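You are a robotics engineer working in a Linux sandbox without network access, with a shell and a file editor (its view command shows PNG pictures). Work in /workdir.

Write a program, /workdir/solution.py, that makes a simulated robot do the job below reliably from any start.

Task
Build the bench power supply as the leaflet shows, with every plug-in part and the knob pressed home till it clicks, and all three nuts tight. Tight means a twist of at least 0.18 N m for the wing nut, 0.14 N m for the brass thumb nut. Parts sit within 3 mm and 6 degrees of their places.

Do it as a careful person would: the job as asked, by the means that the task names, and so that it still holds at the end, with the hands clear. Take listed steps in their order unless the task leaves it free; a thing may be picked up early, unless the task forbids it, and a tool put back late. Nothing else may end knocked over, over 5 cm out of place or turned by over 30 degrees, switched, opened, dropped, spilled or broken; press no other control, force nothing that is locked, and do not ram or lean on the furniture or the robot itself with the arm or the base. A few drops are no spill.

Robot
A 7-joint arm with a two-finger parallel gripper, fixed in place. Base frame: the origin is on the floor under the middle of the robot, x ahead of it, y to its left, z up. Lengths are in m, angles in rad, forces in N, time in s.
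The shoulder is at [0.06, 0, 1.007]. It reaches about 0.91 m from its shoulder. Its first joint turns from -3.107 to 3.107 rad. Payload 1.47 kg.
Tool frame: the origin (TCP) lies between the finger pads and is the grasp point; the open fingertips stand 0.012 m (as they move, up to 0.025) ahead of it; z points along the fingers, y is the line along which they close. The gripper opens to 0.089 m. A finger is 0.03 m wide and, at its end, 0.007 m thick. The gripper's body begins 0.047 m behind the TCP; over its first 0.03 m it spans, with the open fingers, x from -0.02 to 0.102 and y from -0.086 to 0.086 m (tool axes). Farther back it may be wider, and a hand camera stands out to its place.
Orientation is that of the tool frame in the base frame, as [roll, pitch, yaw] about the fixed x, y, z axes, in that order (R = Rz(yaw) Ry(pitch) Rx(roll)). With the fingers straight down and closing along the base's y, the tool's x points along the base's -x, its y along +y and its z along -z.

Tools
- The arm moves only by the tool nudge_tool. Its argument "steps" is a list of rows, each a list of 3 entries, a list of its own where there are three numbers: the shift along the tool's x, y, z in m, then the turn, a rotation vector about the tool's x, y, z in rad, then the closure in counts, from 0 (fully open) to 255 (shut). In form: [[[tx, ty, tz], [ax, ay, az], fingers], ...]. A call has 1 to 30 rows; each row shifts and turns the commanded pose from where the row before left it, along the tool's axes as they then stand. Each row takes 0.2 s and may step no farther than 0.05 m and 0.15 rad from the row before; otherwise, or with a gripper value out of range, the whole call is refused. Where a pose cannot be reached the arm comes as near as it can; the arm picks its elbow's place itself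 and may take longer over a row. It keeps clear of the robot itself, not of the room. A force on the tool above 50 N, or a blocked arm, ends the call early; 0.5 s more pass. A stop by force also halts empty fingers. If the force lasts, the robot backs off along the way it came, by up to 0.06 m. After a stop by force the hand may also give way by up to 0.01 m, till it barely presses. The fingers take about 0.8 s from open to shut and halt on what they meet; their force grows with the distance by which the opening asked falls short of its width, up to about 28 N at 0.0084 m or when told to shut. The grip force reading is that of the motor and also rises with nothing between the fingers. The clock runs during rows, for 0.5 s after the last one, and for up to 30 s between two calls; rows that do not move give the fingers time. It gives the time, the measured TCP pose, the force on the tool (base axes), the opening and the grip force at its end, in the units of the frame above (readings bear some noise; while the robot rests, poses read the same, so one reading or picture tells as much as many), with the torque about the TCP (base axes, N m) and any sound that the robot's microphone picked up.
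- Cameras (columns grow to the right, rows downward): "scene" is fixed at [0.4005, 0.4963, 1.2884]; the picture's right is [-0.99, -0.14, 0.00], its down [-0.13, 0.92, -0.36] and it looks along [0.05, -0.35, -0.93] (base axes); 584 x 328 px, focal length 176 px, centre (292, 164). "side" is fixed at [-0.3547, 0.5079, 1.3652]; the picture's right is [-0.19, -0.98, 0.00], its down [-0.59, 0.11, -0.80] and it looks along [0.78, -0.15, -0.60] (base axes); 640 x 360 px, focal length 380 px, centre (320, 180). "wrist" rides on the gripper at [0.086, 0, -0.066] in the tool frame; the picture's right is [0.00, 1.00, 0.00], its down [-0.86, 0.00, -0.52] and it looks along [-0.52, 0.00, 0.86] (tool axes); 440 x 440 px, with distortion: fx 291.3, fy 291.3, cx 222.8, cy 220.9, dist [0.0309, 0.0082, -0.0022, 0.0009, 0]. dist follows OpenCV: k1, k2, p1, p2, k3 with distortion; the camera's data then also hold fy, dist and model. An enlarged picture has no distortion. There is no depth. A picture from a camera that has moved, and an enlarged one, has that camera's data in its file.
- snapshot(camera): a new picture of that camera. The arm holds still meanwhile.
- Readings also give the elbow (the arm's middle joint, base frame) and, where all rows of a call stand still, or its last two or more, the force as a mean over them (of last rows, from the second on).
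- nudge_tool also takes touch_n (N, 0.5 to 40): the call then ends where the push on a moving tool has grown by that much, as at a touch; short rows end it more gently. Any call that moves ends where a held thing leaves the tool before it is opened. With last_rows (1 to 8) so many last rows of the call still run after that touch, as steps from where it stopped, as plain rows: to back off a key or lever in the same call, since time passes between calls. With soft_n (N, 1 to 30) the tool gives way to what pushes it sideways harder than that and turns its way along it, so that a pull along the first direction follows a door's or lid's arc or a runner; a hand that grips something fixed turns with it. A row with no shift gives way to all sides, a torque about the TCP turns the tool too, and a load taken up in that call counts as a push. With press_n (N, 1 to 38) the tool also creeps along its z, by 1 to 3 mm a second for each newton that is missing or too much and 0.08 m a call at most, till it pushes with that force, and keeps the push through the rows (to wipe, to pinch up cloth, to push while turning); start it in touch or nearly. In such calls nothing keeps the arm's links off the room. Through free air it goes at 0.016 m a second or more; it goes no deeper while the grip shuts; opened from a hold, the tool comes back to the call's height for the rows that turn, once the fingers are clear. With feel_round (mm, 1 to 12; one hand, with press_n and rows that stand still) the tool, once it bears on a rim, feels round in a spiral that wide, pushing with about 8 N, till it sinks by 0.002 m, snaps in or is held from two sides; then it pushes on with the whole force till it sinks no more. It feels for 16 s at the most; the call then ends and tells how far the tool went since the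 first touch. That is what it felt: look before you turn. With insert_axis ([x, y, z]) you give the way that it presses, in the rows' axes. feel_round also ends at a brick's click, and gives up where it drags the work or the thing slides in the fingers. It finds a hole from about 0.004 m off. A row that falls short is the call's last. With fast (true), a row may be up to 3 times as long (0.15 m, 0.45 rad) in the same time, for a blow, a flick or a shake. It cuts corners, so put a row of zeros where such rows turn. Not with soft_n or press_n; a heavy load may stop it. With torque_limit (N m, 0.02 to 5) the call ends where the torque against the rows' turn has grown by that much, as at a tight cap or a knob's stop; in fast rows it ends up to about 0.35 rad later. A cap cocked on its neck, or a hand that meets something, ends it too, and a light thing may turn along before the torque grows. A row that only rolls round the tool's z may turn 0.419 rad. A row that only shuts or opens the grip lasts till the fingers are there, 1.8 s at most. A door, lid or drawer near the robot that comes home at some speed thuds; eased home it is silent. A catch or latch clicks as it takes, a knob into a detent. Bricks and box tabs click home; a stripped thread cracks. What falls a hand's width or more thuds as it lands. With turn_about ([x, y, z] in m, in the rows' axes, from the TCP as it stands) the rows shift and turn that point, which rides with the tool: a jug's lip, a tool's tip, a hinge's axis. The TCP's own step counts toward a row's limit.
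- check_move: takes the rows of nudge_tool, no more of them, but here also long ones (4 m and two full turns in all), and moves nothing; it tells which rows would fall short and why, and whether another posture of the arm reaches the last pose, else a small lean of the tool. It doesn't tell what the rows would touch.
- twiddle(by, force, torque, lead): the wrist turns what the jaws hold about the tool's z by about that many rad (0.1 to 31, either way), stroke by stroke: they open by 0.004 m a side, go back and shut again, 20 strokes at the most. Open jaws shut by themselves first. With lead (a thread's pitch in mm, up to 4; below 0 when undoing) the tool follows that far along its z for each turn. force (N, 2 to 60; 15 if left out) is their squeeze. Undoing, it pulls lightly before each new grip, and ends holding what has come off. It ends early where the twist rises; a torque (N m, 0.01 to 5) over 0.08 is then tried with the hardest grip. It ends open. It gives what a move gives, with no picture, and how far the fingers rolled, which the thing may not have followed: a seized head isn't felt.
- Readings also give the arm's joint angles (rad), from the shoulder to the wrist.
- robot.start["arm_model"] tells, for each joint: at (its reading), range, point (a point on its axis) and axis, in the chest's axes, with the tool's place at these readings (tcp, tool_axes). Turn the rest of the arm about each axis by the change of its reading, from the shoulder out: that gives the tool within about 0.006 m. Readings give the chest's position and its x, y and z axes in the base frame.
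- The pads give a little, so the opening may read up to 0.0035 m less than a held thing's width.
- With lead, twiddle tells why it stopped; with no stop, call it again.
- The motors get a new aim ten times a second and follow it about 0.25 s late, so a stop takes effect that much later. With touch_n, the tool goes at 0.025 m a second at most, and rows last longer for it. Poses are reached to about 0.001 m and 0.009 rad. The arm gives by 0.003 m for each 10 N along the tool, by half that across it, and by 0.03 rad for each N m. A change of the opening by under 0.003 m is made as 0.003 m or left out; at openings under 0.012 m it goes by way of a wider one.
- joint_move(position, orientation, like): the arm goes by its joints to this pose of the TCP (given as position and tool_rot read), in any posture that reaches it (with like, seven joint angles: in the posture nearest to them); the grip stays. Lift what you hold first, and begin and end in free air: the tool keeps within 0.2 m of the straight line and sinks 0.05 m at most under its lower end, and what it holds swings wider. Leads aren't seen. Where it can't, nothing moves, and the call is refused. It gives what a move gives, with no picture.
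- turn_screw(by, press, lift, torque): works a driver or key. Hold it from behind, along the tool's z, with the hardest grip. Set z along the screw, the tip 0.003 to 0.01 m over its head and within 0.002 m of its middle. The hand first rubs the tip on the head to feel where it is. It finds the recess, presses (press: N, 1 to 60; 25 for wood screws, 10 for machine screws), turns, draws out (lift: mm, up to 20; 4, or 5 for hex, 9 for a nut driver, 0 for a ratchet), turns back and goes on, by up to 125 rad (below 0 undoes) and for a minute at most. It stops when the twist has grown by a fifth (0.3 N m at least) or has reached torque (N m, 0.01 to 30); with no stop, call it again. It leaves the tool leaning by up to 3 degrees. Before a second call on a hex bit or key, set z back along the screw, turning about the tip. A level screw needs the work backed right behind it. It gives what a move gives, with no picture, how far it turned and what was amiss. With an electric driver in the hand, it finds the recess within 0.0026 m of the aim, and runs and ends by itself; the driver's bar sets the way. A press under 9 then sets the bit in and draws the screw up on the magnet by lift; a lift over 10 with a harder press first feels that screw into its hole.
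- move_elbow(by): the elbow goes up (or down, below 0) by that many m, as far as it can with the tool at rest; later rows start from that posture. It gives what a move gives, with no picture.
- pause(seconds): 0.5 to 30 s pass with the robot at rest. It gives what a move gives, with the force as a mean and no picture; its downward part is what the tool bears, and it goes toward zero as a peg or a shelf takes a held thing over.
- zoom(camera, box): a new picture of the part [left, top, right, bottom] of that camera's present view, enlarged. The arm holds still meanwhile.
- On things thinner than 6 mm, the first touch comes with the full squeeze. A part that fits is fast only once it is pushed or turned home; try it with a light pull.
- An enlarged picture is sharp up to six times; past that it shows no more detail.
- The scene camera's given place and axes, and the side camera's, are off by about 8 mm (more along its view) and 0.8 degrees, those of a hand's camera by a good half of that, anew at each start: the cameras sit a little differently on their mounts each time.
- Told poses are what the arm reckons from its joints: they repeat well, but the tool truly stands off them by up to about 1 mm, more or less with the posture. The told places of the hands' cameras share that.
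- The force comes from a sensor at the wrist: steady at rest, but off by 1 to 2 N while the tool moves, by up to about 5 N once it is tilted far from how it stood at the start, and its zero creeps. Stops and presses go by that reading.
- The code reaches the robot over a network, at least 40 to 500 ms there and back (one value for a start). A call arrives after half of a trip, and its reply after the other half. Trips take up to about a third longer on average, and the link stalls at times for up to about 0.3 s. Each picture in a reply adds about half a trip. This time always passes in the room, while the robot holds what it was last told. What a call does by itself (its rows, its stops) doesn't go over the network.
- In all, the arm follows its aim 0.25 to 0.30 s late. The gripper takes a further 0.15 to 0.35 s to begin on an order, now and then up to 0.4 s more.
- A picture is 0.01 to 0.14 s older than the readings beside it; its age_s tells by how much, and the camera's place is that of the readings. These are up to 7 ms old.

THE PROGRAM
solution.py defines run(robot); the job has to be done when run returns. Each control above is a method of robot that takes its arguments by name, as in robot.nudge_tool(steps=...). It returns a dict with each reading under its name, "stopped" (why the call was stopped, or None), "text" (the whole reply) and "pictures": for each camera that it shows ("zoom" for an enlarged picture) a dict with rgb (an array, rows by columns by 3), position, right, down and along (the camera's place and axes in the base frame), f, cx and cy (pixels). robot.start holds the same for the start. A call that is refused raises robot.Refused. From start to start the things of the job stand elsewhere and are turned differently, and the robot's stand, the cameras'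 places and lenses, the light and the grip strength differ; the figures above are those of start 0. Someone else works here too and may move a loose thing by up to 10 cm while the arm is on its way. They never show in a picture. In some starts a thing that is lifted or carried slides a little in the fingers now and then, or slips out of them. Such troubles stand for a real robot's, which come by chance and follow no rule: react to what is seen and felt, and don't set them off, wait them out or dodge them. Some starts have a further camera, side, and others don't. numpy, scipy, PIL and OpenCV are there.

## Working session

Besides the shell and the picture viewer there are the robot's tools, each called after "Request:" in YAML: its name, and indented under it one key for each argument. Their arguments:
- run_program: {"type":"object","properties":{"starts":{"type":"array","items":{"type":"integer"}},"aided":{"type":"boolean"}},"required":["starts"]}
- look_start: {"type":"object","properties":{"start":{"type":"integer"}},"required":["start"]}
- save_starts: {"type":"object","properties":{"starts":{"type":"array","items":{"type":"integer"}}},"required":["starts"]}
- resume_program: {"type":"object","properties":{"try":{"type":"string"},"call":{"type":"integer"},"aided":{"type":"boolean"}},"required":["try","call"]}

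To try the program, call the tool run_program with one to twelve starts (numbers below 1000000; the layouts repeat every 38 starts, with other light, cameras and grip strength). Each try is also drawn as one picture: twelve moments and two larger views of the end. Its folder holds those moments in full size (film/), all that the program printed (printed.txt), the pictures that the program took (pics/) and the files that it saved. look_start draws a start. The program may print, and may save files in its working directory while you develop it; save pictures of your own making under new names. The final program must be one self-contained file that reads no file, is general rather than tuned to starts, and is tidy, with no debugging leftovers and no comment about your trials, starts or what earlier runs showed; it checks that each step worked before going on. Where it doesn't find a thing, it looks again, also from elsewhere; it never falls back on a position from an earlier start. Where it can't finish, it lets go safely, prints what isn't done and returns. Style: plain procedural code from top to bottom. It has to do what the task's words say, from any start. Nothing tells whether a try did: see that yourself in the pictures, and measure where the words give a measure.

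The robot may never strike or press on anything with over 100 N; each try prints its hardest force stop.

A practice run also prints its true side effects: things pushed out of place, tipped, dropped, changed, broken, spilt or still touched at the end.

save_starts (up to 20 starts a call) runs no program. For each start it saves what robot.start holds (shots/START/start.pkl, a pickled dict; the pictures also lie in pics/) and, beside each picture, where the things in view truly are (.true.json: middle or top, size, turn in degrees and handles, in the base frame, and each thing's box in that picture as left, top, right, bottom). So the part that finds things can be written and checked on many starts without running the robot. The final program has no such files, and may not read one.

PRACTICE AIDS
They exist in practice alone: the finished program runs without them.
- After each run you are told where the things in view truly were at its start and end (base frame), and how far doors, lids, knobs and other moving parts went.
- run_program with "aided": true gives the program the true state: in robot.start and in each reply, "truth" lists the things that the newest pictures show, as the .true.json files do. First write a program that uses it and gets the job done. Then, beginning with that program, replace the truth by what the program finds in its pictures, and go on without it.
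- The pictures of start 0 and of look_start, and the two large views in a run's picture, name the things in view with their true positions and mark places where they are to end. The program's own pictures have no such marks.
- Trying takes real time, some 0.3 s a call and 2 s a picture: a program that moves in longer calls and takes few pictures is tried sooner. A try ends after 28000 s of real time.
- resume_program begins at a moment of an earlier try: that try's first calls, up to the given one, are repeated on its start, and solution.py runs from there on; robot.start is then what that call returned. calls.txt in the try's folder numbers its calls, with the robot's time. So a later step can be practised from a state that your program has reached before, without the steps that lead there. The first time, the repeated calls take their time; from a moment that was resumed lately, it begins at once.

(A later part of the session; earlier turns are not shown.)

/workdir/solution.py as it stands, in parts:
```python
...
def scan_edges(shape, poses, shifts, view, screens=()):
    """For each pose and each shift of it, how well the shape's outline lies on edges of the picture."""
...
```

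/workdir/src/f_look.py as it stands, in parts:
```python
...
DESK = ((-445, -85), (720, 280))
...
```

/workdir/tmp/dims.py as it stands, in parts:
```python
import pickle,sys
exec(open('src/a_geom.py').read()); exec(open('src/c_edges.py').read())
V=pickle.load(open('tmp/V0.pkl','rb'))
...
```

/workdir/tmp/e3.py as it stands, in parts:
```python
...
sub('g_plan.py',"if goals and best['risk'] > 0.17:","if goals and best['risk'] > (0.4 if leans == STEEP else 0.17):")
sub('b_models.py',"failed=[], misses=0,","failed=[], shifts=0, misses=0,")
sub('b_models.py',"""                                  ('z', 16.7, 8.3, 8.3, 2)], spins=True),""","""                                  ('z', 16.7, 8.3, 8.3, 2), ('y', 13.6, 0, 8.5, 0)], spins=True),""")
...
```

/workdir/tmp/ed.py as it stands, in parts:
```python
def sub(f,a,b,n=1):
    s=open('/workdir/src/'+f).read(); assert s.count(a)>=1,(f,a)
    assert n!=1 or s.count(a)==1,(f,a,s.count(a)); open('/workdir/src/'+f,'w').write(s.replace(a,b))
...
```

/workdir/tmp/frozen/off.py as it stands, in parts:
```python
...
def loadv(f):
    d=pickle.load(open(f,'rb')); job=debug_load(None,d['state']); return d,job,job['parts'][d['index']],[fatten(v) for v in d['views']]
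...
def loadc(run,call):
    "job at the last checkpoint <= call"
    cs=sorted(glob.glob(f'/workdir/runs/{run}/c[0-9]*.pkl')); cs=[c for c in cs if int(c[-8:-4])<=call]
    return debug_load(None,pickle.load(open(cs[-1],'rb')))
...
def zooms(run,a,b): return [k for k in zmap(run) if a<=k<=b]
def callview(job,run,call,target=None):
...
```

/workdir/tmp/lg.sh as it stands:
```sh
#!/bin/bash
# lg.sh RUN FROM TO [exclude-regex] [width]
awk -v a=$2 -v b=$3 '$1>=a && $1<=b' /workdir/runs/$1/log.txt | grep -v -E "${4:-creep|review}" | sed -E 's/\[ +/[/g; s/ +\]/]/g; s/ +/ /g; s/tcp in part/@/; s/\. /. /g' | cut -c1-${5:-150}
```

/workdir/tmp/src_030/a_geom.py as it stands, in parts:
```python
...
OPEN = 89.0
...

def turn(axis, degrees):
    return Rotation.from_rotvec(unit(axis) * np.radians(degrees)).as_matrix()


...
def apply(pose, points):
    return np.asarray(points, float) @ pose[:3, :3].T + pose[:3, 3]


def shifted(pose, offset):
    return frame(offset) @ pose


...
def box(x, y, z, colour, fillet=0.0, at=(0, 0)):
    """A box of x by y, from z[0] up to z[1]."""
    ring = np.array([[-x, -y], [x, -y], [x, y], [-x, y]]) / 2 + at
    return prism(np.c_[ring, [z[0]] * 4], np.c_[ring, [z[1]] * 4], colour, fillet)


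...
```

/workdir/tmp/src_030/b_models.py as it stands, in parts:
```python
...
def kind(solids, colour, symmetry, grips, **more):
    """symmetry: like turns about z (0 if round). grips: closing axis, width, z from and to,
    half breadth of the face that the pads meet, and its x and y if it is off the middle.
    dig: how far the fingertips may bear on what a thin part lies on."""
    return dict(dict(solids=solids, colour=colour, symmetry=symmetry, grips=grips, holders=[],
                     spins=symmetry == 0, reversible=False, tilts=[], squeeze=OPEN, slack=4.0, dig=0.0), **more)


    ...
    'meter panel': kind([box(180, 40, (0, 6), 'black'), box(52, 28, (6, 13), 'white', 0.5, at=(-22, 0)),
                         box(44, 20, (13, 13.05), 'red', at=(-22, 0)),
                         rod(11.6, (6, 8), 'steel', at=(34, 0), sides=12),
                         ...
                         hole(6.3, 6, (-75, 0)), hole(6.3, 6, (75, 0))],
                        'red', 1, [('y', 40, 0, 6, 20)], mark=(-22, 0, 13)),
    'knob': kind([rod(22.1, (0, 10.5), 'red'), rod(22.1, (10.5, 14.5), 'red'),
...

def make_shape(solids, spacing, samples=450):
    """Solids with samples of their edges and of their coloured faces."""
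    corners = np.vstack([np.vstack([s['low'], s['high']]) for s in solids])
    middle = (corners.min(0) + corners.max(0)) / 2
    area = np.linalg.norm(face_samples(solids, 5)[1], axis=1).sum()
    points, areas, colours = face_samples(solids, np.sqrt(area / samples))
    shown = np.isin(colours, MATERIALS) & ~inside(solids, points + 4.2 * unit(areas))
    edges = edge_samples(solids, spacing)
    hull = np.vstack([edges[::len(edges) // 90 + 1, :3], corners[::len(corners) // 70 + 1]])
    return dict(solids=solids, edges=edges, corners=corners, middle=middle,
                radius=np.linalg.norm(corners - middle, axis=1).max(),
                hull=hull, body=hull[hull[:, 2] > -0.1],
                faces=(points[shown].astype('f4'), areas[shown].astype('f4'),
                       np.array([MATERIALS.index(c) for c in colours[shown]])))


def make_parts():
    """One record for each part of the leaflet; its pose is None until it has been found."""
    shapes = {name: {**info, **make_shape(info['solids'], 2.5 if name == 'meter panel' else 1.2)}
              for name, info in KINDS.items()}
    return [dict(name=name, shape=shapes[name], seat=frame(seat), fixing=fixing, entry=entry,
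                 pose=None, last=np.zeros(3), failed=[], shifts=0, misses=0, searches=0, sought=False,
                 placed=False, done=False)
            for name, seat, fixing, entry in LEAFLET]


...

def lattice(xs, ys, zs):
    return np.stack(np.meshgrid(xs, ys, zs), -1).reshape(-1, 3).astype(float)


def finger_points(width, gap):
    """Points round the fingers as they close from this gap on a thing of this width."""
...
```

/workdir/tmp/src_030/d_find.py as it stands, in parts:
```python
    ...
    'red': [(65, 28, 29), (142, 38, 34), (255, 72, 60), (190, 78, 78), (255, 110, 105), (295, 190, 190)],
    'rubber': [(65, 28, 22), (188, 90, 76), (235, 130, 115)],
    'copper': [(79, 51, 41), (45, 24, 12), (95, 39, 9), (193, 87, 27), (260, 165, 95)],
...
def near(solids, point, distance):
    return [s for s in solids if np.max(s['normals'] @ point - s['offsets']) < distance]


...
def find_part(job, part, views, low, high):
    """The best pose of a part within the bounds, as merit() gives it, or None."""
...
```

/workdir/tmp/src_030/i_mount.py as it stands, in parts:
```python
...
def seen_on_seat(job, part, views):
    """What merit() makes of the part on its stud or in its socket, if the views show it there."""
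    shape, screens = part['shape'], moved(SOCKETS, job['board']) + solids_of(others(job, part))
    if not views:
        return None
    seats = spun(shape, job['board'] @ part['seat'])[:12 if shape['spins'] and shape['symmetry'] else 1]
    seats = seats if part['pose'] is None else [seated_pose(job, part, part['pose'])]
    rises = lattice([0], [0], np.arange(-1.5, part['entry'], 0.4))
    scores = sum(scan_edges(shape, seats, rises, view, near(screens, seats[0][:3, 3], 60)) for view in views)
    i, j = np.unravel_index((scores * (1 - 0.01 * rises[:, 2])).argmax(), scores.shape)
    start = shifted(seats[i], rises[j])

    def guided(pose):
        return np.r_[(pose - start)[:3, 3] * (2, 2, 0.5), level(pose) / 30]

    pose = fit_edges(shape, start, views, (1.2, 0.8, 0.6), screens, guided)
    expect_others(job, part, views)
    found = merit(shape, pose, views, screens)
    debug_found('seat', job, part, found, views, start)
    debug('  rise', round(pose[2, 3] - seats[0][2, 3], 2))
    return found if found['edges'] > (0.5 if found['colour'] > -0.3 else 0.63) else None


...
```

```bash
cd /workdir/tmp; python - <<'E'
from ed import *
sub('b_models.py','''def lattice(xs, ys, zs):
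    return np.stack(np.meshgrid(xs, ys, zs), -1).reshape(-1, 3).astype(float)


''','')
sub('a_geom.py','''def turn(axis, degrees):''','''def lattice(xs, ys, zs):
    return np.stack(np.meshgrid(xs, ys, zs), -1).reshape(-1, 3).astype(float)


def turn(axis, degrees):''')
sub('b_models.py',"box(44, 20, (13, 13.05), 'red', at=(-22, 0))","box(44, 20, (13, 13.05), 'display', at=(-22, 0))")
sub('b_models.py',"""                        'red', 1, [('y', 40, 0, 6, 20)], mark=(-22, 0, 13)),""","""                        'display', 1, [('y', 40, 0, 6, 20)], mark=(-22, 0, 13),
                        sole=lattice(np.arange(-84, 85, 4), [-12, 12], [0])),""")
sub('b_models.py','def make_shape(solids, spacing, samples=450):\n    """Solids with samples of their edges and of their coloured faces."""','def make_shape(solids, spacing, samples=450, sole=()):\n    """Solids with samples of their edges and of their coloured faces. The sole holds further\n    points on which a long shape may rest."""')
sub('b_models.py',"corners[::len(corners) // 70 + 1]])","corners[::len(corners) // 70 + 1], *sole])")
sub('b_models.py',"""    shapes = {name: {**info, **make_shape(info['solids'], 2.5 if name == 'meter panel' else 1.2)}
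""","""    shapes = {name: {**info, **make_shape(info['solids'], info['spacing'], sole=info['sole'])}
""")
sub('b_models.py',"sole=lattice(np.arange(-84, 85, 4), [-12, 12], [0])),","spacing=2.5, sole=lattice(np.arange(-84, 85, 4), [-12, 12], [0])),")
sub('b_models.py',"""                     spins=symmetry == 0, reversible=False, tilts=[], squeeze=OPEN, slack=4.0, dig=0.0), **more)""","""                     spins=symmetry == 0, reversible=False, tilts=[], squeeze=OPEN, slack=4.0, dig=0.0,
                     spacing=1.2, sole=()), **more)""")
sub('d_find.py',"""    'rubber': [""","""    'display': [(65, 28, 29), (142, 38, 34), (255, 72, 60), (255, 110, 105), (150, 70, 72), (165, 105, 112),
                (225, 135, 140), (215, 165, 175), (255, 250, 250)],
    'rubber': [""")
sub('i_mount.py',"""    rises = lattice([0], [0], np.arange(-1.5, part['entry'], 0.4))
    scores = sum(scan_edges(shape, seats, rises, view, near(screens, seats[0][:3, 3], 60)) for view in views)
    i, j = np.unravel_index((scores * (1 - 0.01 * rises[:, 2])).argmax(), scores.shape)
    start = shifted(seats[i], rises[j])
""","""    shifts = lattice(*[np.arange(-3, 4) * 0.4] * 2, np.arange(-1.5, part['entry'], 0.4))
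    scores = sum(scan_edges(shape, seats, shifts, view, near(screens, seats[0][:3, 3], 60)) for view in views)
    i, j = np.unravel_index((scores * (1 - np.abs(shifts) @ (0.03, 0.03, 0.01))).argmax(), scores.shape)
    start = shifted(seats[i], shifts[j])
""")
E
cd ..; ./build.sh z_dev; cd tmp
cat > q7.py <<'E'
from off import *
import solution
solution.debug=lambda *a:None; solution.debug_found=lambda *a,**k:None
# seat checks: redo all
for run in sys.argv[1:]:
    L=open(f'/workdir/runs/{run}/log.txt').read().split('\n'); out=[]
    prev=None
    for k,l in enumerate(L):
        m=re.match(r' *(\d+) +seat (.*?) c(\S+) e(\S+) (LEAN)? ?\[(.*?)\] up',l)
        if not m or 'search' in L[k+2]: continue
        c=int(m[1]); mid=np.array(m[6].split(),float); rise=float(L[k+1].split()[-1])
        nxt=[int(x[-8:-4]) for x in sorted(glob.glob(f'/workdir/runs/{run}/c[0-9]*.pkl')) if int(x[-8:-4])>=c][0]
        job=loadc(run,nxt)
        part=min([p for p in job['parts'] if p['name']==m[2]],key=lambda p:np.linalg.norm(p['seat'][:2,3]-mid[:2]))
        if part['pose'] is None: part['pose']=job['board']@part['seat']
        v=callview(job,run,c,mid); t=time.time()
        f=seen_on_seat(job,part,[v])
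        out.append('%s %s/%.1f>%s'%(m[2][:5],m[4],rise,'NONE' if not f else '%.2f/%.1f'%(f['edges'],(f['pose']-job['board']@part['seat'])[2,3])))
    print(run,' | '.join(out),'%.2fs'%(time.time()-t),flush=True)
E
(python q7.py 030_start2{1,2,3,4,5} > a.txt & python q7.py 030_start2{6,7,8,9} 030_start30 > b.txt; wait); cat a.txt b.txt
```

```text
030_start21 rubbe 0.92/0.3>0.92/0.3 | trans 0.91/0.6>0.91/0.7 | clamp 0.76/-0.1>0.88/0.2 | wing  0.90/0.8>0.92/-1.0 | space 0.87/0.3>0.92/0.8 | space 0.90/0.4>0.90/0.4 | meter 0.93/-0.1>0.93/-0.2 | thumb 0.92/-0.1>0.92/-0.1 | thumb 0.90/0.0>0.90/0.0 0.32s
030_start22 rubbe 0.87/-0.6>0.88/-1.1 | trans 0.93/0.5>0.93/0.5 | clamp 0.89/0.0>0.88/-0.1 | wing  0.86/1.0>0.86/0.2 | space 0.88/-0.6>0.90/0.4 | space 0.91/0.8>0.90/1.6 | meter 0.91/0.2>0.92/0.0 | thumb 0.93/-0.5>0.94/-1.0 | thumb 0.93/-0.1>0.93/-0.5 0.19s
030_start23 rubbe 0.92/0.6>0.92/0.6 | trans 0.91/0.4>0.91/0.5 | clamp 0.86/0.3>0.87/0.6 | wing  0.89/1.7>0.90/3.2 | space 0.91/1.6>0.91/2.0 | space 0.80/-0.9>0.88/-0.5 | meter 0.91/0.2>0.91/0.0 | thumb 0.92/0.0>0.92/0.4 | thumb 0.92/0.2>0.94/-1.1 0.27s
030_start24 rubbe 0.90/0.4>0.92/-1.2 | trans 0.94/0.2>0.95/0.5 | clamp 0.85/-0.0>0.87/0.6 | wing  0.86/1.5>0.87/0.8 | space 0.89/-0.4>0.89/-0.4 | space 0.89/0.7>0.87/0.1 | meter 0.90/-0.1>0.90/-0.1 | thumb 0.93/-0.2>0.92/-1.4 | thumb 0.90/0.3>0.92/-1.1 0.16s
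030_start25 rubbe 0.89/0.3>0.87/-0.8 | trans 0.84/0.0>0.91/0.6 | clamp 0.86/0.4>0.86/0.9 | wing  0.86/1.3>0.86/0.8 | space 0.89/0.1>0.91/0.8 | space 0.86/-0.5>0.89/0.3 | meter 0.32/1.2>NONE | meter 0.30/-2.1>NONE | meter 0.35/-2.4>NONE | meter 0.89/0.1>0.89/0.1 | thumb 0.94/-0.2>0.93/0.3 | thumb 0.92/0.7>0.93/0.3 0.17s
030_start26 rubbe 0.85/-0.2>0.87/-0.7 | trans 0.90/0.7>0.91/0.8 | clamp 0.87/1.1>0.88/0.6 | wing  0.90/1.1>0.88/0.2 | space 0.82/-0.9>0.89/0.5 | space 0.91/0.2>0.92/1.1 | meter 0.88/-0.3>0.88/-0.2 | thumb 0.89/0.4>0.90/-0.8 | thumb 0.92/0.2>0.92/0.3 0.19s
030_start27 rubbe 0.81/-0.1>0.88/-1.4 | trans 0.90/0.2>0.91/0.4 | clamp 0.86/0.2>0.86/0.2 | wing  0.85/0.3>0.87/1.4 | space 0.90/-0.4>0.91/0.4 | space 0.91/1.1>0.91/1.2 | meter 0.92/0.1>0.92/0.1 | thumb 0.91/-0.0>0.92/-1.1 | thumb 0.93/-0.4>0.93/-0.4 0.30s
030_start28 rubbe 0.84/-0.1>0.94/0.6 | trans 0.92/0.5>0.93/0.7 | clamp 0.86/-0.3>0.89/0.1 | wing  0.88/0.8>0.90/2.7 | space 0.36/29.0>0.93/0.8 | space 0.46/19.1>0.91/1.1 | space 0.48/17.3>0.90/0.4 | space 0.43/14.0>0.86/-0.3 | space 0.46/13.3>0.92/0.4 | space 0.50/13.3>0.91/0.9 | space 0.43/14.5>0.87/-1.0 | space 0.48/13.5>0.90/-0.1 | space 0.52/13.4>0.90/0.7 | space 0.50/-1.4>0.84/-0.5 | space 0.50/14.1>0.92/1.2 | space 0.53/14.0>0.90/0.9 | space 0.70/-2.1>0.87/-0.5 | space 0.71/-0.5>0.91/1.6 | space 0.89/-0.6>0.93/0.8 | meter 0.95/-0.6>0.95/-0.5 | thumb 0.93/-0.3>0.93/-0.8 | thumb 0.93/-0.4>0.94/-1.1 0.24s
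030_start29 rubbe 0.91/0.0>0.87/-1.1 | trans 0.92/0.1>0.93/0.2 | clamp 0.88/0.0>0.88/-0.2 | wing  0.53/8.0>0.86/0.1 | wing  0.54/8.1>0.90/2.6 | wing  0.55/8.1>0.84/-0.7 | wing  0.90/1.1>0.89/2.6 | space 0.89/1.1>0.90/0.9 | space 0.85/-0.1>0.86/-0.3 | meter 0.93/-0.2>0.92/-0.2 | thumb 0.92/0.2>0.91/-0.4 | thumb 0.90/0.1>0.93/-0.1 0.15s
030_start30 rubbe 0.80/-0.5>0.88/-1.4 | trans 0.93/0.5>0.93/0.5 | clamp 0.88/0.2>0.87/-0.0 | wing  0.89/0.2>0.91/2.2 | space 0.88/-0.5>0.88/-0.5 | space 0.89/-0.1>0.91/1.5 | meter 0.94/-0.5>0.95/-0.3 | thumb 0.93/-0.5>0.93/-1.4 | thumb 0.91/-0.3>0.90/-1.5 0.15s
```

```bash
cd /workdir/tmp; cat > q8.py <<'E'
from off import *
import solution
solution.debug=lambda *a:None; solution.debug_found=lambda *a,**k:None
for f in sorted(glob.glob('/workdir/runs/02[6-9]*/v*_seat.pkl')+glob.glob('/workdir/runs/030*/v*_seat.pkl')):
    d,job,part,views=loadv(f)
    if len(views)<2: continue
    r=seen_on_seat(job,part,views)
    print(f[14:],part['name'],len(views),'%.2f'%d['found']['edges'],(d['found']['pose']-job['board']@part['seat'])[:3,3],'>',r and ('%.2f'%r['edges'],(r['pose']-job['board']@part['seat'])[:3,3]))
E
python q8.py; (ALL=1 python reg.py close panel 030_start2{1,2,3,5} > a.txt & ALL=1 python reg.py survey panel 030_start2{1,2,3,4,5,6,7,8,9} 030_start30 > b.txt; wait); cat a.txt b.txt
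```

```text
026_start12/v0775_seat.pkl knob 8 0.36 [ 0.07 -0.05  7.94] > None
026_start12/v0817_seat.pkl knob 7 0.33 [-0.1   0.03  1.39] > None
026_start12/v0859_seat.pkl knob 6 0.29 [0.09 0.12 6.18] > None
026_start8/v0600_seat.pkl thumb nut 8 0.64 [0.2  0.15 0.22] > ('0.62', array([0.16, 0.11, 0.26]))
028_start6/v1487_seat.pkl thumb nut 8 0.49 [ 0.24  0.43 -2.33] > ('0.65', array([ 0.22,  1.54, -3.09]))
028_start6/v1520_seat.pkl thumb nut 4 0.51 [ 0.42  0.34 -2.71] > ('0.65', array([ 0.44,  1.58, -1.86]))
028_start6/v1595_seat.pkl thumb nut 7 0.37 [ 0.04 -0.02 -1.13] > ('0.70', array([ 0.91,  1.72, -2.56]))
029_start10/v0258_seat.pkl wing nut 4 0.69 [0.26 0.15 1.87] > ('0.70', array([0.41, 0.18, 1.8 ]))
029_start10/v0926_seat.pkl meter panel 6 0.28 [-0.14 -0.09 11.22] > None
029_start10/v1409_seat.pkl knob 8 0.35 [ 0.1   0.11 -0.4 ] > None
029_start10/v1454_seat.pkl knob 6 0.33 [-0.09 -0.01  6.13] > None
029_start10/v1501_seat.pkl knob 8 0.31 [-0.37 -0.02 -0.07] > None
029_start10/v1545_seat.pkl knob 8 0.28 [-0.12  0.09 -1.29] > None
029_start10/v1589_seat.pkl knob 8 0.38 [-0.11 -0.11 -0.82] > None
029_start12/v1076_seat.pkl spacer 8 0.43 [ 0.04  0.19 14.2 ] > None
029_start9/v1632_seat.pkl spacer 2 0.21 [-0.01  0.02 25.23] > ('0.79', array([-0.51,  0.8 , -0.48]))
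030_start25/v1005_seat.pkl meter panel 2 0.30 [ 0.11  0.17 -2.11] > None
030_start25/v1007_seat.pkl meter panel 3 0.35 [ 0.11  0.07 -2.39] > None
030_start25/v1018_seat.pkl meter panel 8 0.43 [-0.39  0.16 -0.03] > None
030_start28/v0938_seat.pkl spacer 2 0.46 [ 0.05 -0.14 19.05] > ('0.86', array([-0.79, -1.21,  1.19]))
030_start28/v0942_seat.pkl spacer 3 0.48 [ 0.05 -0.07 17.29] > ('0.82', array([ 0.03, -1.14, -0.06]))
030_start28/v0959_seat.pkl spacer 2 0.46 [ 0.09 -0.17 13.29] > ('0.78', array([-1.19, -1.11,  1.39]))
030_start28/v0963_seat.pkl spacer 3 0.50 [ 0.07 -0.18 13.32] > ('0.76', array([-0.05, -0.89, -0.23]))
030_start28/v0980_seat.pkl spacer 2 0.48 [ 0.08 -0.12 13.54] > ('0.76', array([-0.71, -1.16, -0.7 ]))
030_start28/v0984_seat.pkl spacer 3 0.52 [ 0.08 -0.14 13.43] > ('0.81', array([-0.75, -1.08, -1.35]))
030_start28/v1001_seat.pkl spacer 2 0.50 [ 0.03 -0.04 14.07] > ('0.90', array([-0.76, -1.1 ,  0.74]))
030_start28/v1005_seat.pkl spacer 3 0.53 [ 0.05 -0.07 13.96] > ('0.83', array([-0.39, -1.12, -0.19]))
030_start29/v0303_seat.pkl wing nut 2 0.54 [0.   0.32 8.08] > ('0.88', array([0.02, 0.56, 0.85]))
030_start29/v0305_seat.pkl wing nut 3 0.55 [0.   0.38 8.08] > ('0.87', array([0.24, 0.65, 0.69]))
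030_start29/v0316_seat.pkl wing nut 6 0.63 [ 0.34  0.09 -2.28] > ('0.82', array([0.14, 1.2 , 2.35]))
030_start29/v0337_seat.pkl wing nut 4 0.64 [0.42 0.31 0.33] > ('0.74', array([ 1.02,  0.48, -0.36]))
030_start30/v1259_seat.pkl thumb nut 8 0.13 [-0.17  0.04  5.11] > None
start21 908 (c0.43 e0.78) meter panel d43.9 up 1.00->1.00 c0.65 e0.91  yaw -1
start21 913 (c0.60 e0.77) meter panel d1.8 up 1.00->1.00 c0.63 e0.95 LEAN yaw 43
start21 918 (c0.62 e0.67) meter panel d2.3 up 1.00->1.00 c0.61 e0.90  yaw -9
start22 877 (c0.64 e0.65) meter panel d2.8 up 1.00->1.00 c0.73 e0.90  yaw 166
start23 973 (c0.41 e0.77) meter panel d43.9 up 1.00->1.00 c0.66 e0.87  yaw 19
start23 979 (c0.51 e0.60) meter panel d3.9 up 1.00->1.00 c0.62 e0.92  yaw -4
start23 984 (c0.50 e0.80) meter panel d44.1 up 1.00->1.00 c0.61 e0.89  yaw 9
start23 990 (c0.55 e0.58) meter panel d3.9 up 1.00->1.00 c0.65 e0.95  yaw -2
start23 1008 (c0.54 e0.64) meter panel d2.7 up 1.00->1.00 c0.63 e0.92  yaw -170
start23 1014 (c0.60 e0.89) meter panel d0.1 up 1.00->1.00 c0.61 e0.88  yaw 40
start25 950 (c0.35 e0.78) meter panel d43.9 up 1.00->1.00 c0.54 e0.89  yaw 4
start25 956 (c0.52 e0.67) meter panel d3.1 up 1.00->1.00 c0.58 e0.92  yaw 1
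start25 962 (c0.40 e0.76) meter panel d44.0 up 1.00->1.00 c0.62 e0.87  yaw -3
start25 968 (c0.51 e0.70) meter panel d0.9 up 1.00->1.00 c0.54 e0.91  yaw 2
start25 974 (c0.37 e0.78) meter panel d44.0 up 1.00->1.00 c0.55 e0.88  yaw -5
start25 979 (c0.11 e0.65) meter panel d44.2 up 1.00->1.00 c0.54 e0.90  yaw 2
start25 1022 (c0.20 e0.89) NONE
start21 46 (c0.46 e0.77) meter panel d6.0 up 1.00->1.00 c0.60 e0.86  yaw -134
start22 55 (c0.68 e0.79) meter panel d0.2 up 1.00->1.00 c0.78 e0.79  yaw -8
start23 46 (c0.46 e0.59) meter panel d0.7 up 0.99->1.00 c0.59 e0.67  yaw -152
start24 51 (c0.46 e0.73) meter panel d1.7 up 1.00->1.00 c0.66 e0.83  yaw -110
start25 46 (c0.43 e0.85) meter panel d0.2 up 1.00->1.00 c0.54 e0.83  yaw -30
start26 46 (c0.52 e0.80) meter panel d0.2 up 1.00->1.00 c0.61 e0.78  yaw -37
start27 46 (c0.48 e0.73) meter panel d1.8 up 1.00->1.00 c0.57 e0.86  yaw -36
start28 48 (c0.36 e0.74) meter panel d6.4 up 1.00->1.00 c0.49 e0.89  yaw -17
start29 46 (c-0.37 e0.38) meter panel d80.4 up 0.00->0.00 c0.26 e0.00  yaw 87
start30 46 (c0.43 e0.74) meter panel d0.1 up 1.00->1.00 c0.52 e0.74 LEAN yaw -51
```

```bash
cd /workdir/tmp; cat > q8.py <<'E'
from off import *
for run,a,b in (('030_start29',0,46),('029_start10',0,48),('029_start3',0,46),('030_start30',978,988),('030_start30',989,1018),('030_start30',1019,1058),('030_start30',1099,1109)):
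    job=loadc(run,b if a==0 else a); part=job['parts'][16]; part['pose']=None
    views=[callview(job,run,k) for k in zooms(run,a,b)[-24:]]
    if a==0: views=views[8:16]
    f=find_part(job,part,views,*(((-110,-85),(110,280)) if a==0 else DESK))
    print(run,a,len(views),f and ('c%.2f e%.2f'%(f['colour'],f['edges']),apply(f['pose'],part['shape']['middle']),f['flat']))
E
python q8.py; ./lg.sh 030_start29 195 345 'creep|review|turn|press|ease' 150; echo; ./lg.sh 030_start26 545 600 'creep|review|turn|press|ease' 150;  ./lg.sh 030_start26 740 790 'review|turn|press|ease' 150
```

```text
030_start29 0 8 ('c0.58 e0.63', array([ 0.35,  0.38, 17.73]), True)
029_start10 0 8 ('c0.66 e0.77', array([-0.34, -0.07, 18.4 ]), True)
029_start3 0 8 ('c0.64 e0.88', array([-0.43, -0.15, 18.28]), True)
030_start30 978 8 ('c0.60 e0.74', array([-0.26,  0.94, 19.28]), True)
030_start30 989 24 ('c0.63 e0.79', array([-0.18,  0.72, 18.34]), True)
030_start30 1019 24 ('c0.59 e0.78', array([ 0.3 ,  0.64, 18.69]), True)
030_start30 1099 8 ('c0.64 e0.77', array([-0.1 ,  0.85, 18.58]), True)
 195 grip 3 2.7 25.6 [-0.5, 0.0, 0.2] short 0.05 False
 196 ref wing nut c0.00 e0.73 [234.15 7.75 8.6] up [-0. 0. 1.] [-0.24 0. -0.22] [-0. 0. -0.]
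 199 SETBACK wing nut the wing nut slipped out of the fingers 
 199 CHECKPOINT setback clock 304 cpu 92 real 672 mem 271
 211 search wing nut c0.44 e0.69 [235.32 8.96 8.26] up [0. -0. 1.]
 211 search wing nut c0.44 e0.69 [235.32 8.96 8.26] up [0. -0. 1.]
 211 move wing nut mount 0.06 0 0 w 3 drop 0.0 [10. 10.] @ [-0. 0. 35.49] to [-97.96 209.12 57.01]
 215 close wing nut c0.67 e0.83 [234.72 8.89 8.37] up [-0. 0. 1.] [-0.6 -0.06 -0.01] [0. -0. -0.12]
 215 move wing nut mount 0.06 0 0 w 3 drop 0.0 [10. 10.] @ [0. -0. 35.49] to [-97.96 209.12 57.01]
 220 grip 3 2.7 24.7 [-0.2, -0.4, 0.0] short -0.55 False
 221 ref wing nut c0.00 e0.72 [234.91 8.95 8.76] up [-0. 0. 1.] [-0.1 -0. -0.09] [-0. 0. 0.]
 227 held wing nut c0.00 e0.94 [-98.37 209.46 77.21] up [-0. 0. 1.] [0.01 -0. 0.01] [0. -0. -0.]
 228 local [-0. 0.25 -0.41] [0. -0. -0.02] 991 1105
 232 in 0 1.05 drop 0.0 [-0.17 -0.11]
 238 local [-0.02 0.42 -0.33] [0. -0. -0.07] 972 1073
 299 twists [0. 0. 0. 0.11 0.09 0.14 0.18 0.27 0.25 0.32 0.46] [0.01 0.01 0.01 0.01 0.01 0.02 0.01 0.01 0.01 0.01 0.02 0.01 0.02] 0.318
 301 seat wing nut c-0.10 e0.53 [-98. 209.37 64.91] up [-0. 0. 1.] [-0.04 0.25 0.27] [-0.1 -0.03 -1.53]
 301 rise 7.97
 303 seat wing nut c-0.13 e0.54 [-97.96 209.45 65.01] up [-0. 0. 1.] [-0. 0.33 0.38] [-0.11 -0.03 -0.46]
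 303 rise 8.08
 305 seat wing nut c-0.13 e0.55 [-97.96 209.52 65.02] up [-0. 0. 1.] [-0. 0.4 0.38] [-0.11 -0.02 -0.77]
 305 rise 8.08
 305 SETBACK wing nut the wing nut stands 8 mm above its seat 
 305 CHECKPOINT setback clock 485 cpu 105 real 1066 mem 271
 316 seat wing nut c-0.11 e0.63 [-97.6 209.22 54.65] up [-0. -0. 1.] [0.37 0.1 -0.78] [-0.05 0.18 3.19]
 316 rise -2.28
 316 search wing nut c0.08 e0.29 [-92.04 225.01 55.37] up [-0. 1. 0.]
 316 search wing nut c0.05 e0.44 LEAN [-98.81 256.96 8.62] up [-0.07 0.96 -0.27]
 320 local [-0.25 0.69 -0.37] [0. -0. -0.08] 626 720
 323 SETBACK wing nut the fingers closed to 14 mm on the wing nut 
 323 CHECKPOINT setback clock 514 cpu 115 real 1103 mem 271
 337 seat wing nut c-0.12 e0.64 [-97.5 209.44 57.26] up [-0.01 -0. 1.] [0.46 0.32 0.63] [-0.11 0.28 1.34]
 337 rise 0.33
 337 search wing nut NONE
 337 search wing nut c0.19 e0.51 LEAN [4.92 3. 9.2] up [-0.34 0.89 -0.3]
 341 local [0.29 0.37 0.32] [0. -0.03 -0.12] 1288 1501

 547 close white relay c0.70 e0.81 LEAN [299.22 129.2 11.29] up [1. 0. 0.05] [0.12 1.53 0.79] [3.14 -0.03 0.18]
 552 grip 28 28.0 27.8 [-0.4, -0.3, 1.2] short 0.31 False
 553 ref white relay c0.00 e0.86 [299.14 129.47 11.23] up [1. 0. 0.05] [-0.71 -0.25 -0.68] [-0.01 0. 0.02]
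 559 SLID white relay c0.00 e0.45 [271.73 23.51 25.94] up [-0.37 0. 0.93] [5.57 0.67 12.47] [0.01 -21.78 -0.02]
 559 SETBACK white relay the white relay does not sit in the fingers as it should 
 559 CHECKPOINT setback clock 954 cpu 107 real 1618 mem 272
 564 down 3.84 True
 572 close white relay c0.82 e0.80 [288.36 9.29 10.54] up [1. 0. 0.] [12.14 -11.52 -0.83] [-2.38 -2.32 1.4]
 577 grip 28 28.0 28.3 [-0.1, -0.1, 0.9] short -0.65 False
 578 ref white relay c0.00 e0.92 [288.25 9.2 10.37] up [1. 0. 0.] [-0.2 -0.13 -0.18] [0.02 -0. -0.01]
 584 hidden in hand
 586 down 0.52 True
 588 move white relay mount 0.01 0 0 w 28 drop 0.0 [35. 35.] @ [0. -0. 38.46] to [26.02 157.98 20.]
 594 close white relay c0.21 e0.89 [282.7 2.3 20.54] up [-0. 0. 1.] [0.15 -0.14 0.12] [-0. -0. -0.46]
 594 move white relay mount 0.01 0 0 w 28 drop 0.0 [35. 35.] @ [0. -0. 38.46] to [26.02 157.98 20.]
 599 grip 28 28.0 28.0 [-0.2, -0.1, 0.8] short -0.33 False
 600 ref white relay c0.00 e0.75 [282.53 2.19 20.5] up [-0. 0. 1.] [-0.13 0.09 -0.12] [-0.03 -0. 0.01]
 740 CHECKPOINT yellow fuse clock 1245 cpu 122 real 2053 mem 272
 740 move red fuse shift 0.35 0 0 w 29 drop 0.0 [36. 36.] @ [0. 21.91 5.] to [-240.55 21.41 5.1]
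 746 close red fuse c0.85 e0.90 LEAN [-214.26 57.55 4.95] up [-0. 1. 0.05] [-0.25 -0.65 -0.15] [2.29 -1.76 0.18]
 746 move red fuse shift 0.34 2h 0 w 29 drop 0.0 [36. 36.] @ [0. 23.14 8.] to [-240.55 21.41 5.1]
 748 creep 10.724999999999989 [-0.09 0.15 -0.3] [0.22 -0.05 -0.27] [-0.2, -0.4, 0.1] None
 749 creep 3 [-0.53 0.04 -0.19] [0.22 -0.05 -0.16] [0.0, 0.1, 0.1] None
 750 creep 0 [-0.52 0.12 -0.29] [0.22 -0.05 -0.16] [0.1, -0.3, -0.3] None
 751 grip 29 0.0 21.0 [0.1, -0.1, -0.1] short -0.28 False
 752 SETBACK red fuse the fingers closed to 0 mm instead of 29 mm 
 752 CHECKPOINT setback clock 1267 cpu 125 real 2092 mem 272
 753 creep 0 [0.3 0.3 -0.09] [0.07 0.1 0.01] [0.3, -0.1, 0.1] None
 765 search red fuse NONE
 765 search red fuse c0.74 e0.70 [-303.7 97.8 5.14] up [0. 1. -0.]
 765 move red fuse hold 0.34 60h 30l w 29 drop 0.0 [36. 36.] @ [-0. 21.3 29.89] to [-200. 145. 8.]
 769 close red fuse c0.87 e0.91 LEAN [-303.39 97.96 4.85] up [0. 1. 0.04] [0.31 0.15 -0.25] [2.11 -1.32 0.22]
 769 move red fuse hold 0.32 57h 30l w 29 drop 0.0 [36. 36.] @ [0. 21.3 29.89] to [-200. 145. 8.]
 771 creep 12.607467320028755 [-0.64 0.14 -0.43] [0.13 0.01 0.09] [0.1, -0.7, -0.1] None
 772 creep 3 [-0.06 0.88 -1.03] [0.09 -0.04 0.19] [0.1, 0.1, 0.2] None
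 773 creep 0 [0.37 -0.63 0.37] [0.19 -0.11 0.19] [-0.2, 0.0, 0.2] None
 774 grip 29 28.8 28.2 [0.1, -0.1, 0.5] short 0.38 False
 775 ref red fuse c0.00 e0.91 [-302.71 97.27 4.93] up [0. 1. 0.04] [0.17 -0. 0.17] [-0. 0. -0.]
 776 creep 0 [-0.3 -0.41 0.18] [0.19 -0.11 0.19] [-0.6, -0.5, -0.1] None
 781 held red fuse c0.00 e0.89 [-199.64 144.3 34.] up [0. 0. 1.] [-0.16 0.46 -0.15] [-0.01 -0. 0.02]
 782 local [-0.3 -0.15 0.58] [-0. 0. 0.15] 277 308
 784 creep 10.0 [-0.1 -0.84 0.21] [0.14 -0.03 -0.02] [-0.3, 0.1, 0.4] None
 785 creep 8.0 [0.3 0.36 0.21] [0.14 -0.03 -0.02] [0.2, -0.2, 0.2] None
 786 creep 1.0 [0.2 0.26 0.01] [0.14 -0.03 -0.02] [-0.5, 0.0, 0.1] None
 786 in 0 1.01 drop 1.0 [0.2 0.26]
 788 move red fuse mount 0.02 0 0 w 10.2 drop 0.0 [17.2 17.2] @ [0. 0. 35.91] to [-107.97 143.85 20.]
```

```bash
cd /workdir/tmp; grep -h twists ../runs/030_start29/log.txt | cut -c1-200; grep -h twists ../runs/030_start*/log.txt | sed -E 's/\] \[.*\]/]/; s/ +/ /g' | cut -c1-170; grep -l -i crack ../runs/0*/calls_full.txt
```

```text
 299   twists [0.   0.   0.   0.11 0.09 0.14 0.18 0.27 0.25 0.32 0.46] [0.01 0.01 0.01 0.01 0.01 0.02 0.01 0.01 0.01 0.01 0.02 0.01 0.02] 0.318
 349   twists [0.   0.   0.   0.11 0.48 0.58] [0.] 0.48
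1050   twists [0.   0.   0.   0.11 0.28 0.2  0.06 0.18 0.2  0.04 0.3 ] [0.03 0.02 0.02 0.02 0.02 0.02 0.02 0.02 0.02] 0.279
1129   twists [ 0.    0.    0.    0.11  0.23  0.08 -0.03  0.29] [0.02 0.02 0.02 0.02 0.02 0.02 0.02 0.02 0.02 0.02] 0.23
 273 twists [0. 0. 0. 0.11 0.1 0.13 0.15 0.22 0.24 0.35 0.4 ] 0.348
1008 twists [0. 0. 0. 0.11 0.22 0.24] 0.223
1088 twists [ 0. 0. 0. 0.11 -0.04 0.19 0.35 0.12 0.09 0.2 0.07 0.26] 0.255
 263 twists [0. 0. 0. 0.11 0.14 0.15 0.18 0.24 0.32 0.41] 0.315
 973 twists [0. 0. 0. 0.11 0.22 0.2 0.04 0.25] 0.217
1047 twists [0. 0. 0. 0.11 0.26 0.18 0.04 0.26] 0.264
 297 twists [0. 0. 0. 0.11 0.12 0.19 0.18 0.24 0.28 0.38 0.41] 0.377
1110 twists [0. 0. 0. 0.11 0.22 0.12 0.16 0.23] 0.218
1230 twists [0. 0. 0. 0.11 0.22 0.23] 0.219
 290 twists [0. 0. 0. 0.11 0.13 0.14 0.28 0.33 0.3 ] 0.302
1183 twists [ 0. 0. 0. 0.11 0.22 0.02 0.06 0.19 -0. 0.21 0.17 0.01 0.28] 0.219
1260 twists [0. 0. 0. 0.11 0.23 0.09 0.22] 0.218
 279 twists [0. 0. 0. 0.11 0.1 0.14 0.16 0.23 0.26 0.34 0.43] 0.34
1120 twists [0. 0. 0. 0.11 0.29 0.12 0.03 0.17 0.08 0.28] 0.279
1196 twists [0. 0. 0. 0.11 0.21 0.19 0.13 0.03 0.22 0.04 0.31] 0.216
 257 twists [0. 0. 0. 0.11 0.22 0.21 0.31 0.33] 0.311
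 974 twists [0. 0. 0. 0.11 0.3 0.11 0.05 0.14 0.01 0.36] 0.299
1053 twists [ 0. 0. 0. 0.11 0.27 0.11 -0.04 0.19 0.07 0.24] 0.239
 236 twists [0. 0. 0. 0.11 0.1 0.19 0.18 0.33 0.31] 0.312
 973 twists [ 0. 0. 0. 0.11 0.34 0.12 -0.01 0.21 0.12 0.15 0.02 -0.01 0.33] 0.328
1071 twists [ 0. 0. 0. 0.11 0.02 0.05 0.11 0.01 0.02 0.01 -0.02 0.11 0.29 0.11 0.07 0.18 0.05 0.04 0.07 0.05 0.08 0.05 0.07 0.17 0.14 -0. 0.23] 0.229
 261 twists [0. 0. 0. 0.11 0.17 0.21 0.31 0.31] 0.311
1164 twists [ 0. 0. 0. 0.11 0.14 0.06 0.34 0.15 -0. 0.19 0.08 0.31] 0.308
1324 twists [0. 0. 0. 0.11 0.32 0.21] 0.214
 299 twists [0. 0. 0. 0.11 0.09 0.14 0.18 0.27 0.25 0.32 0.46] 0.318
 349 twists [0. 0. 0. 0.11 0.48 0.58] 0.48
1050 twists [0. 0. 0. 0.11 0.28 0.2 0.06 0.18 0.2 0.04 0.3 ] 0.279
1129 twists [ 0. 0. 0. 0.11 0.23 0.08 -0.03 0.29] 0.23
 253 twists [0. 0. 0. 0.11 0.14 0.17 0.24 0.37 0.38] 0.369
1206 twists [0. 0. 0. 0.11 0.12 0.23 0.18 0.06 0.24] 0.227
1336 twists [ 0. 0. 0. 0.11 0.08 0.2 0.25 0.12 -0.02 0.12 -0.01 0.25] 0.253
```

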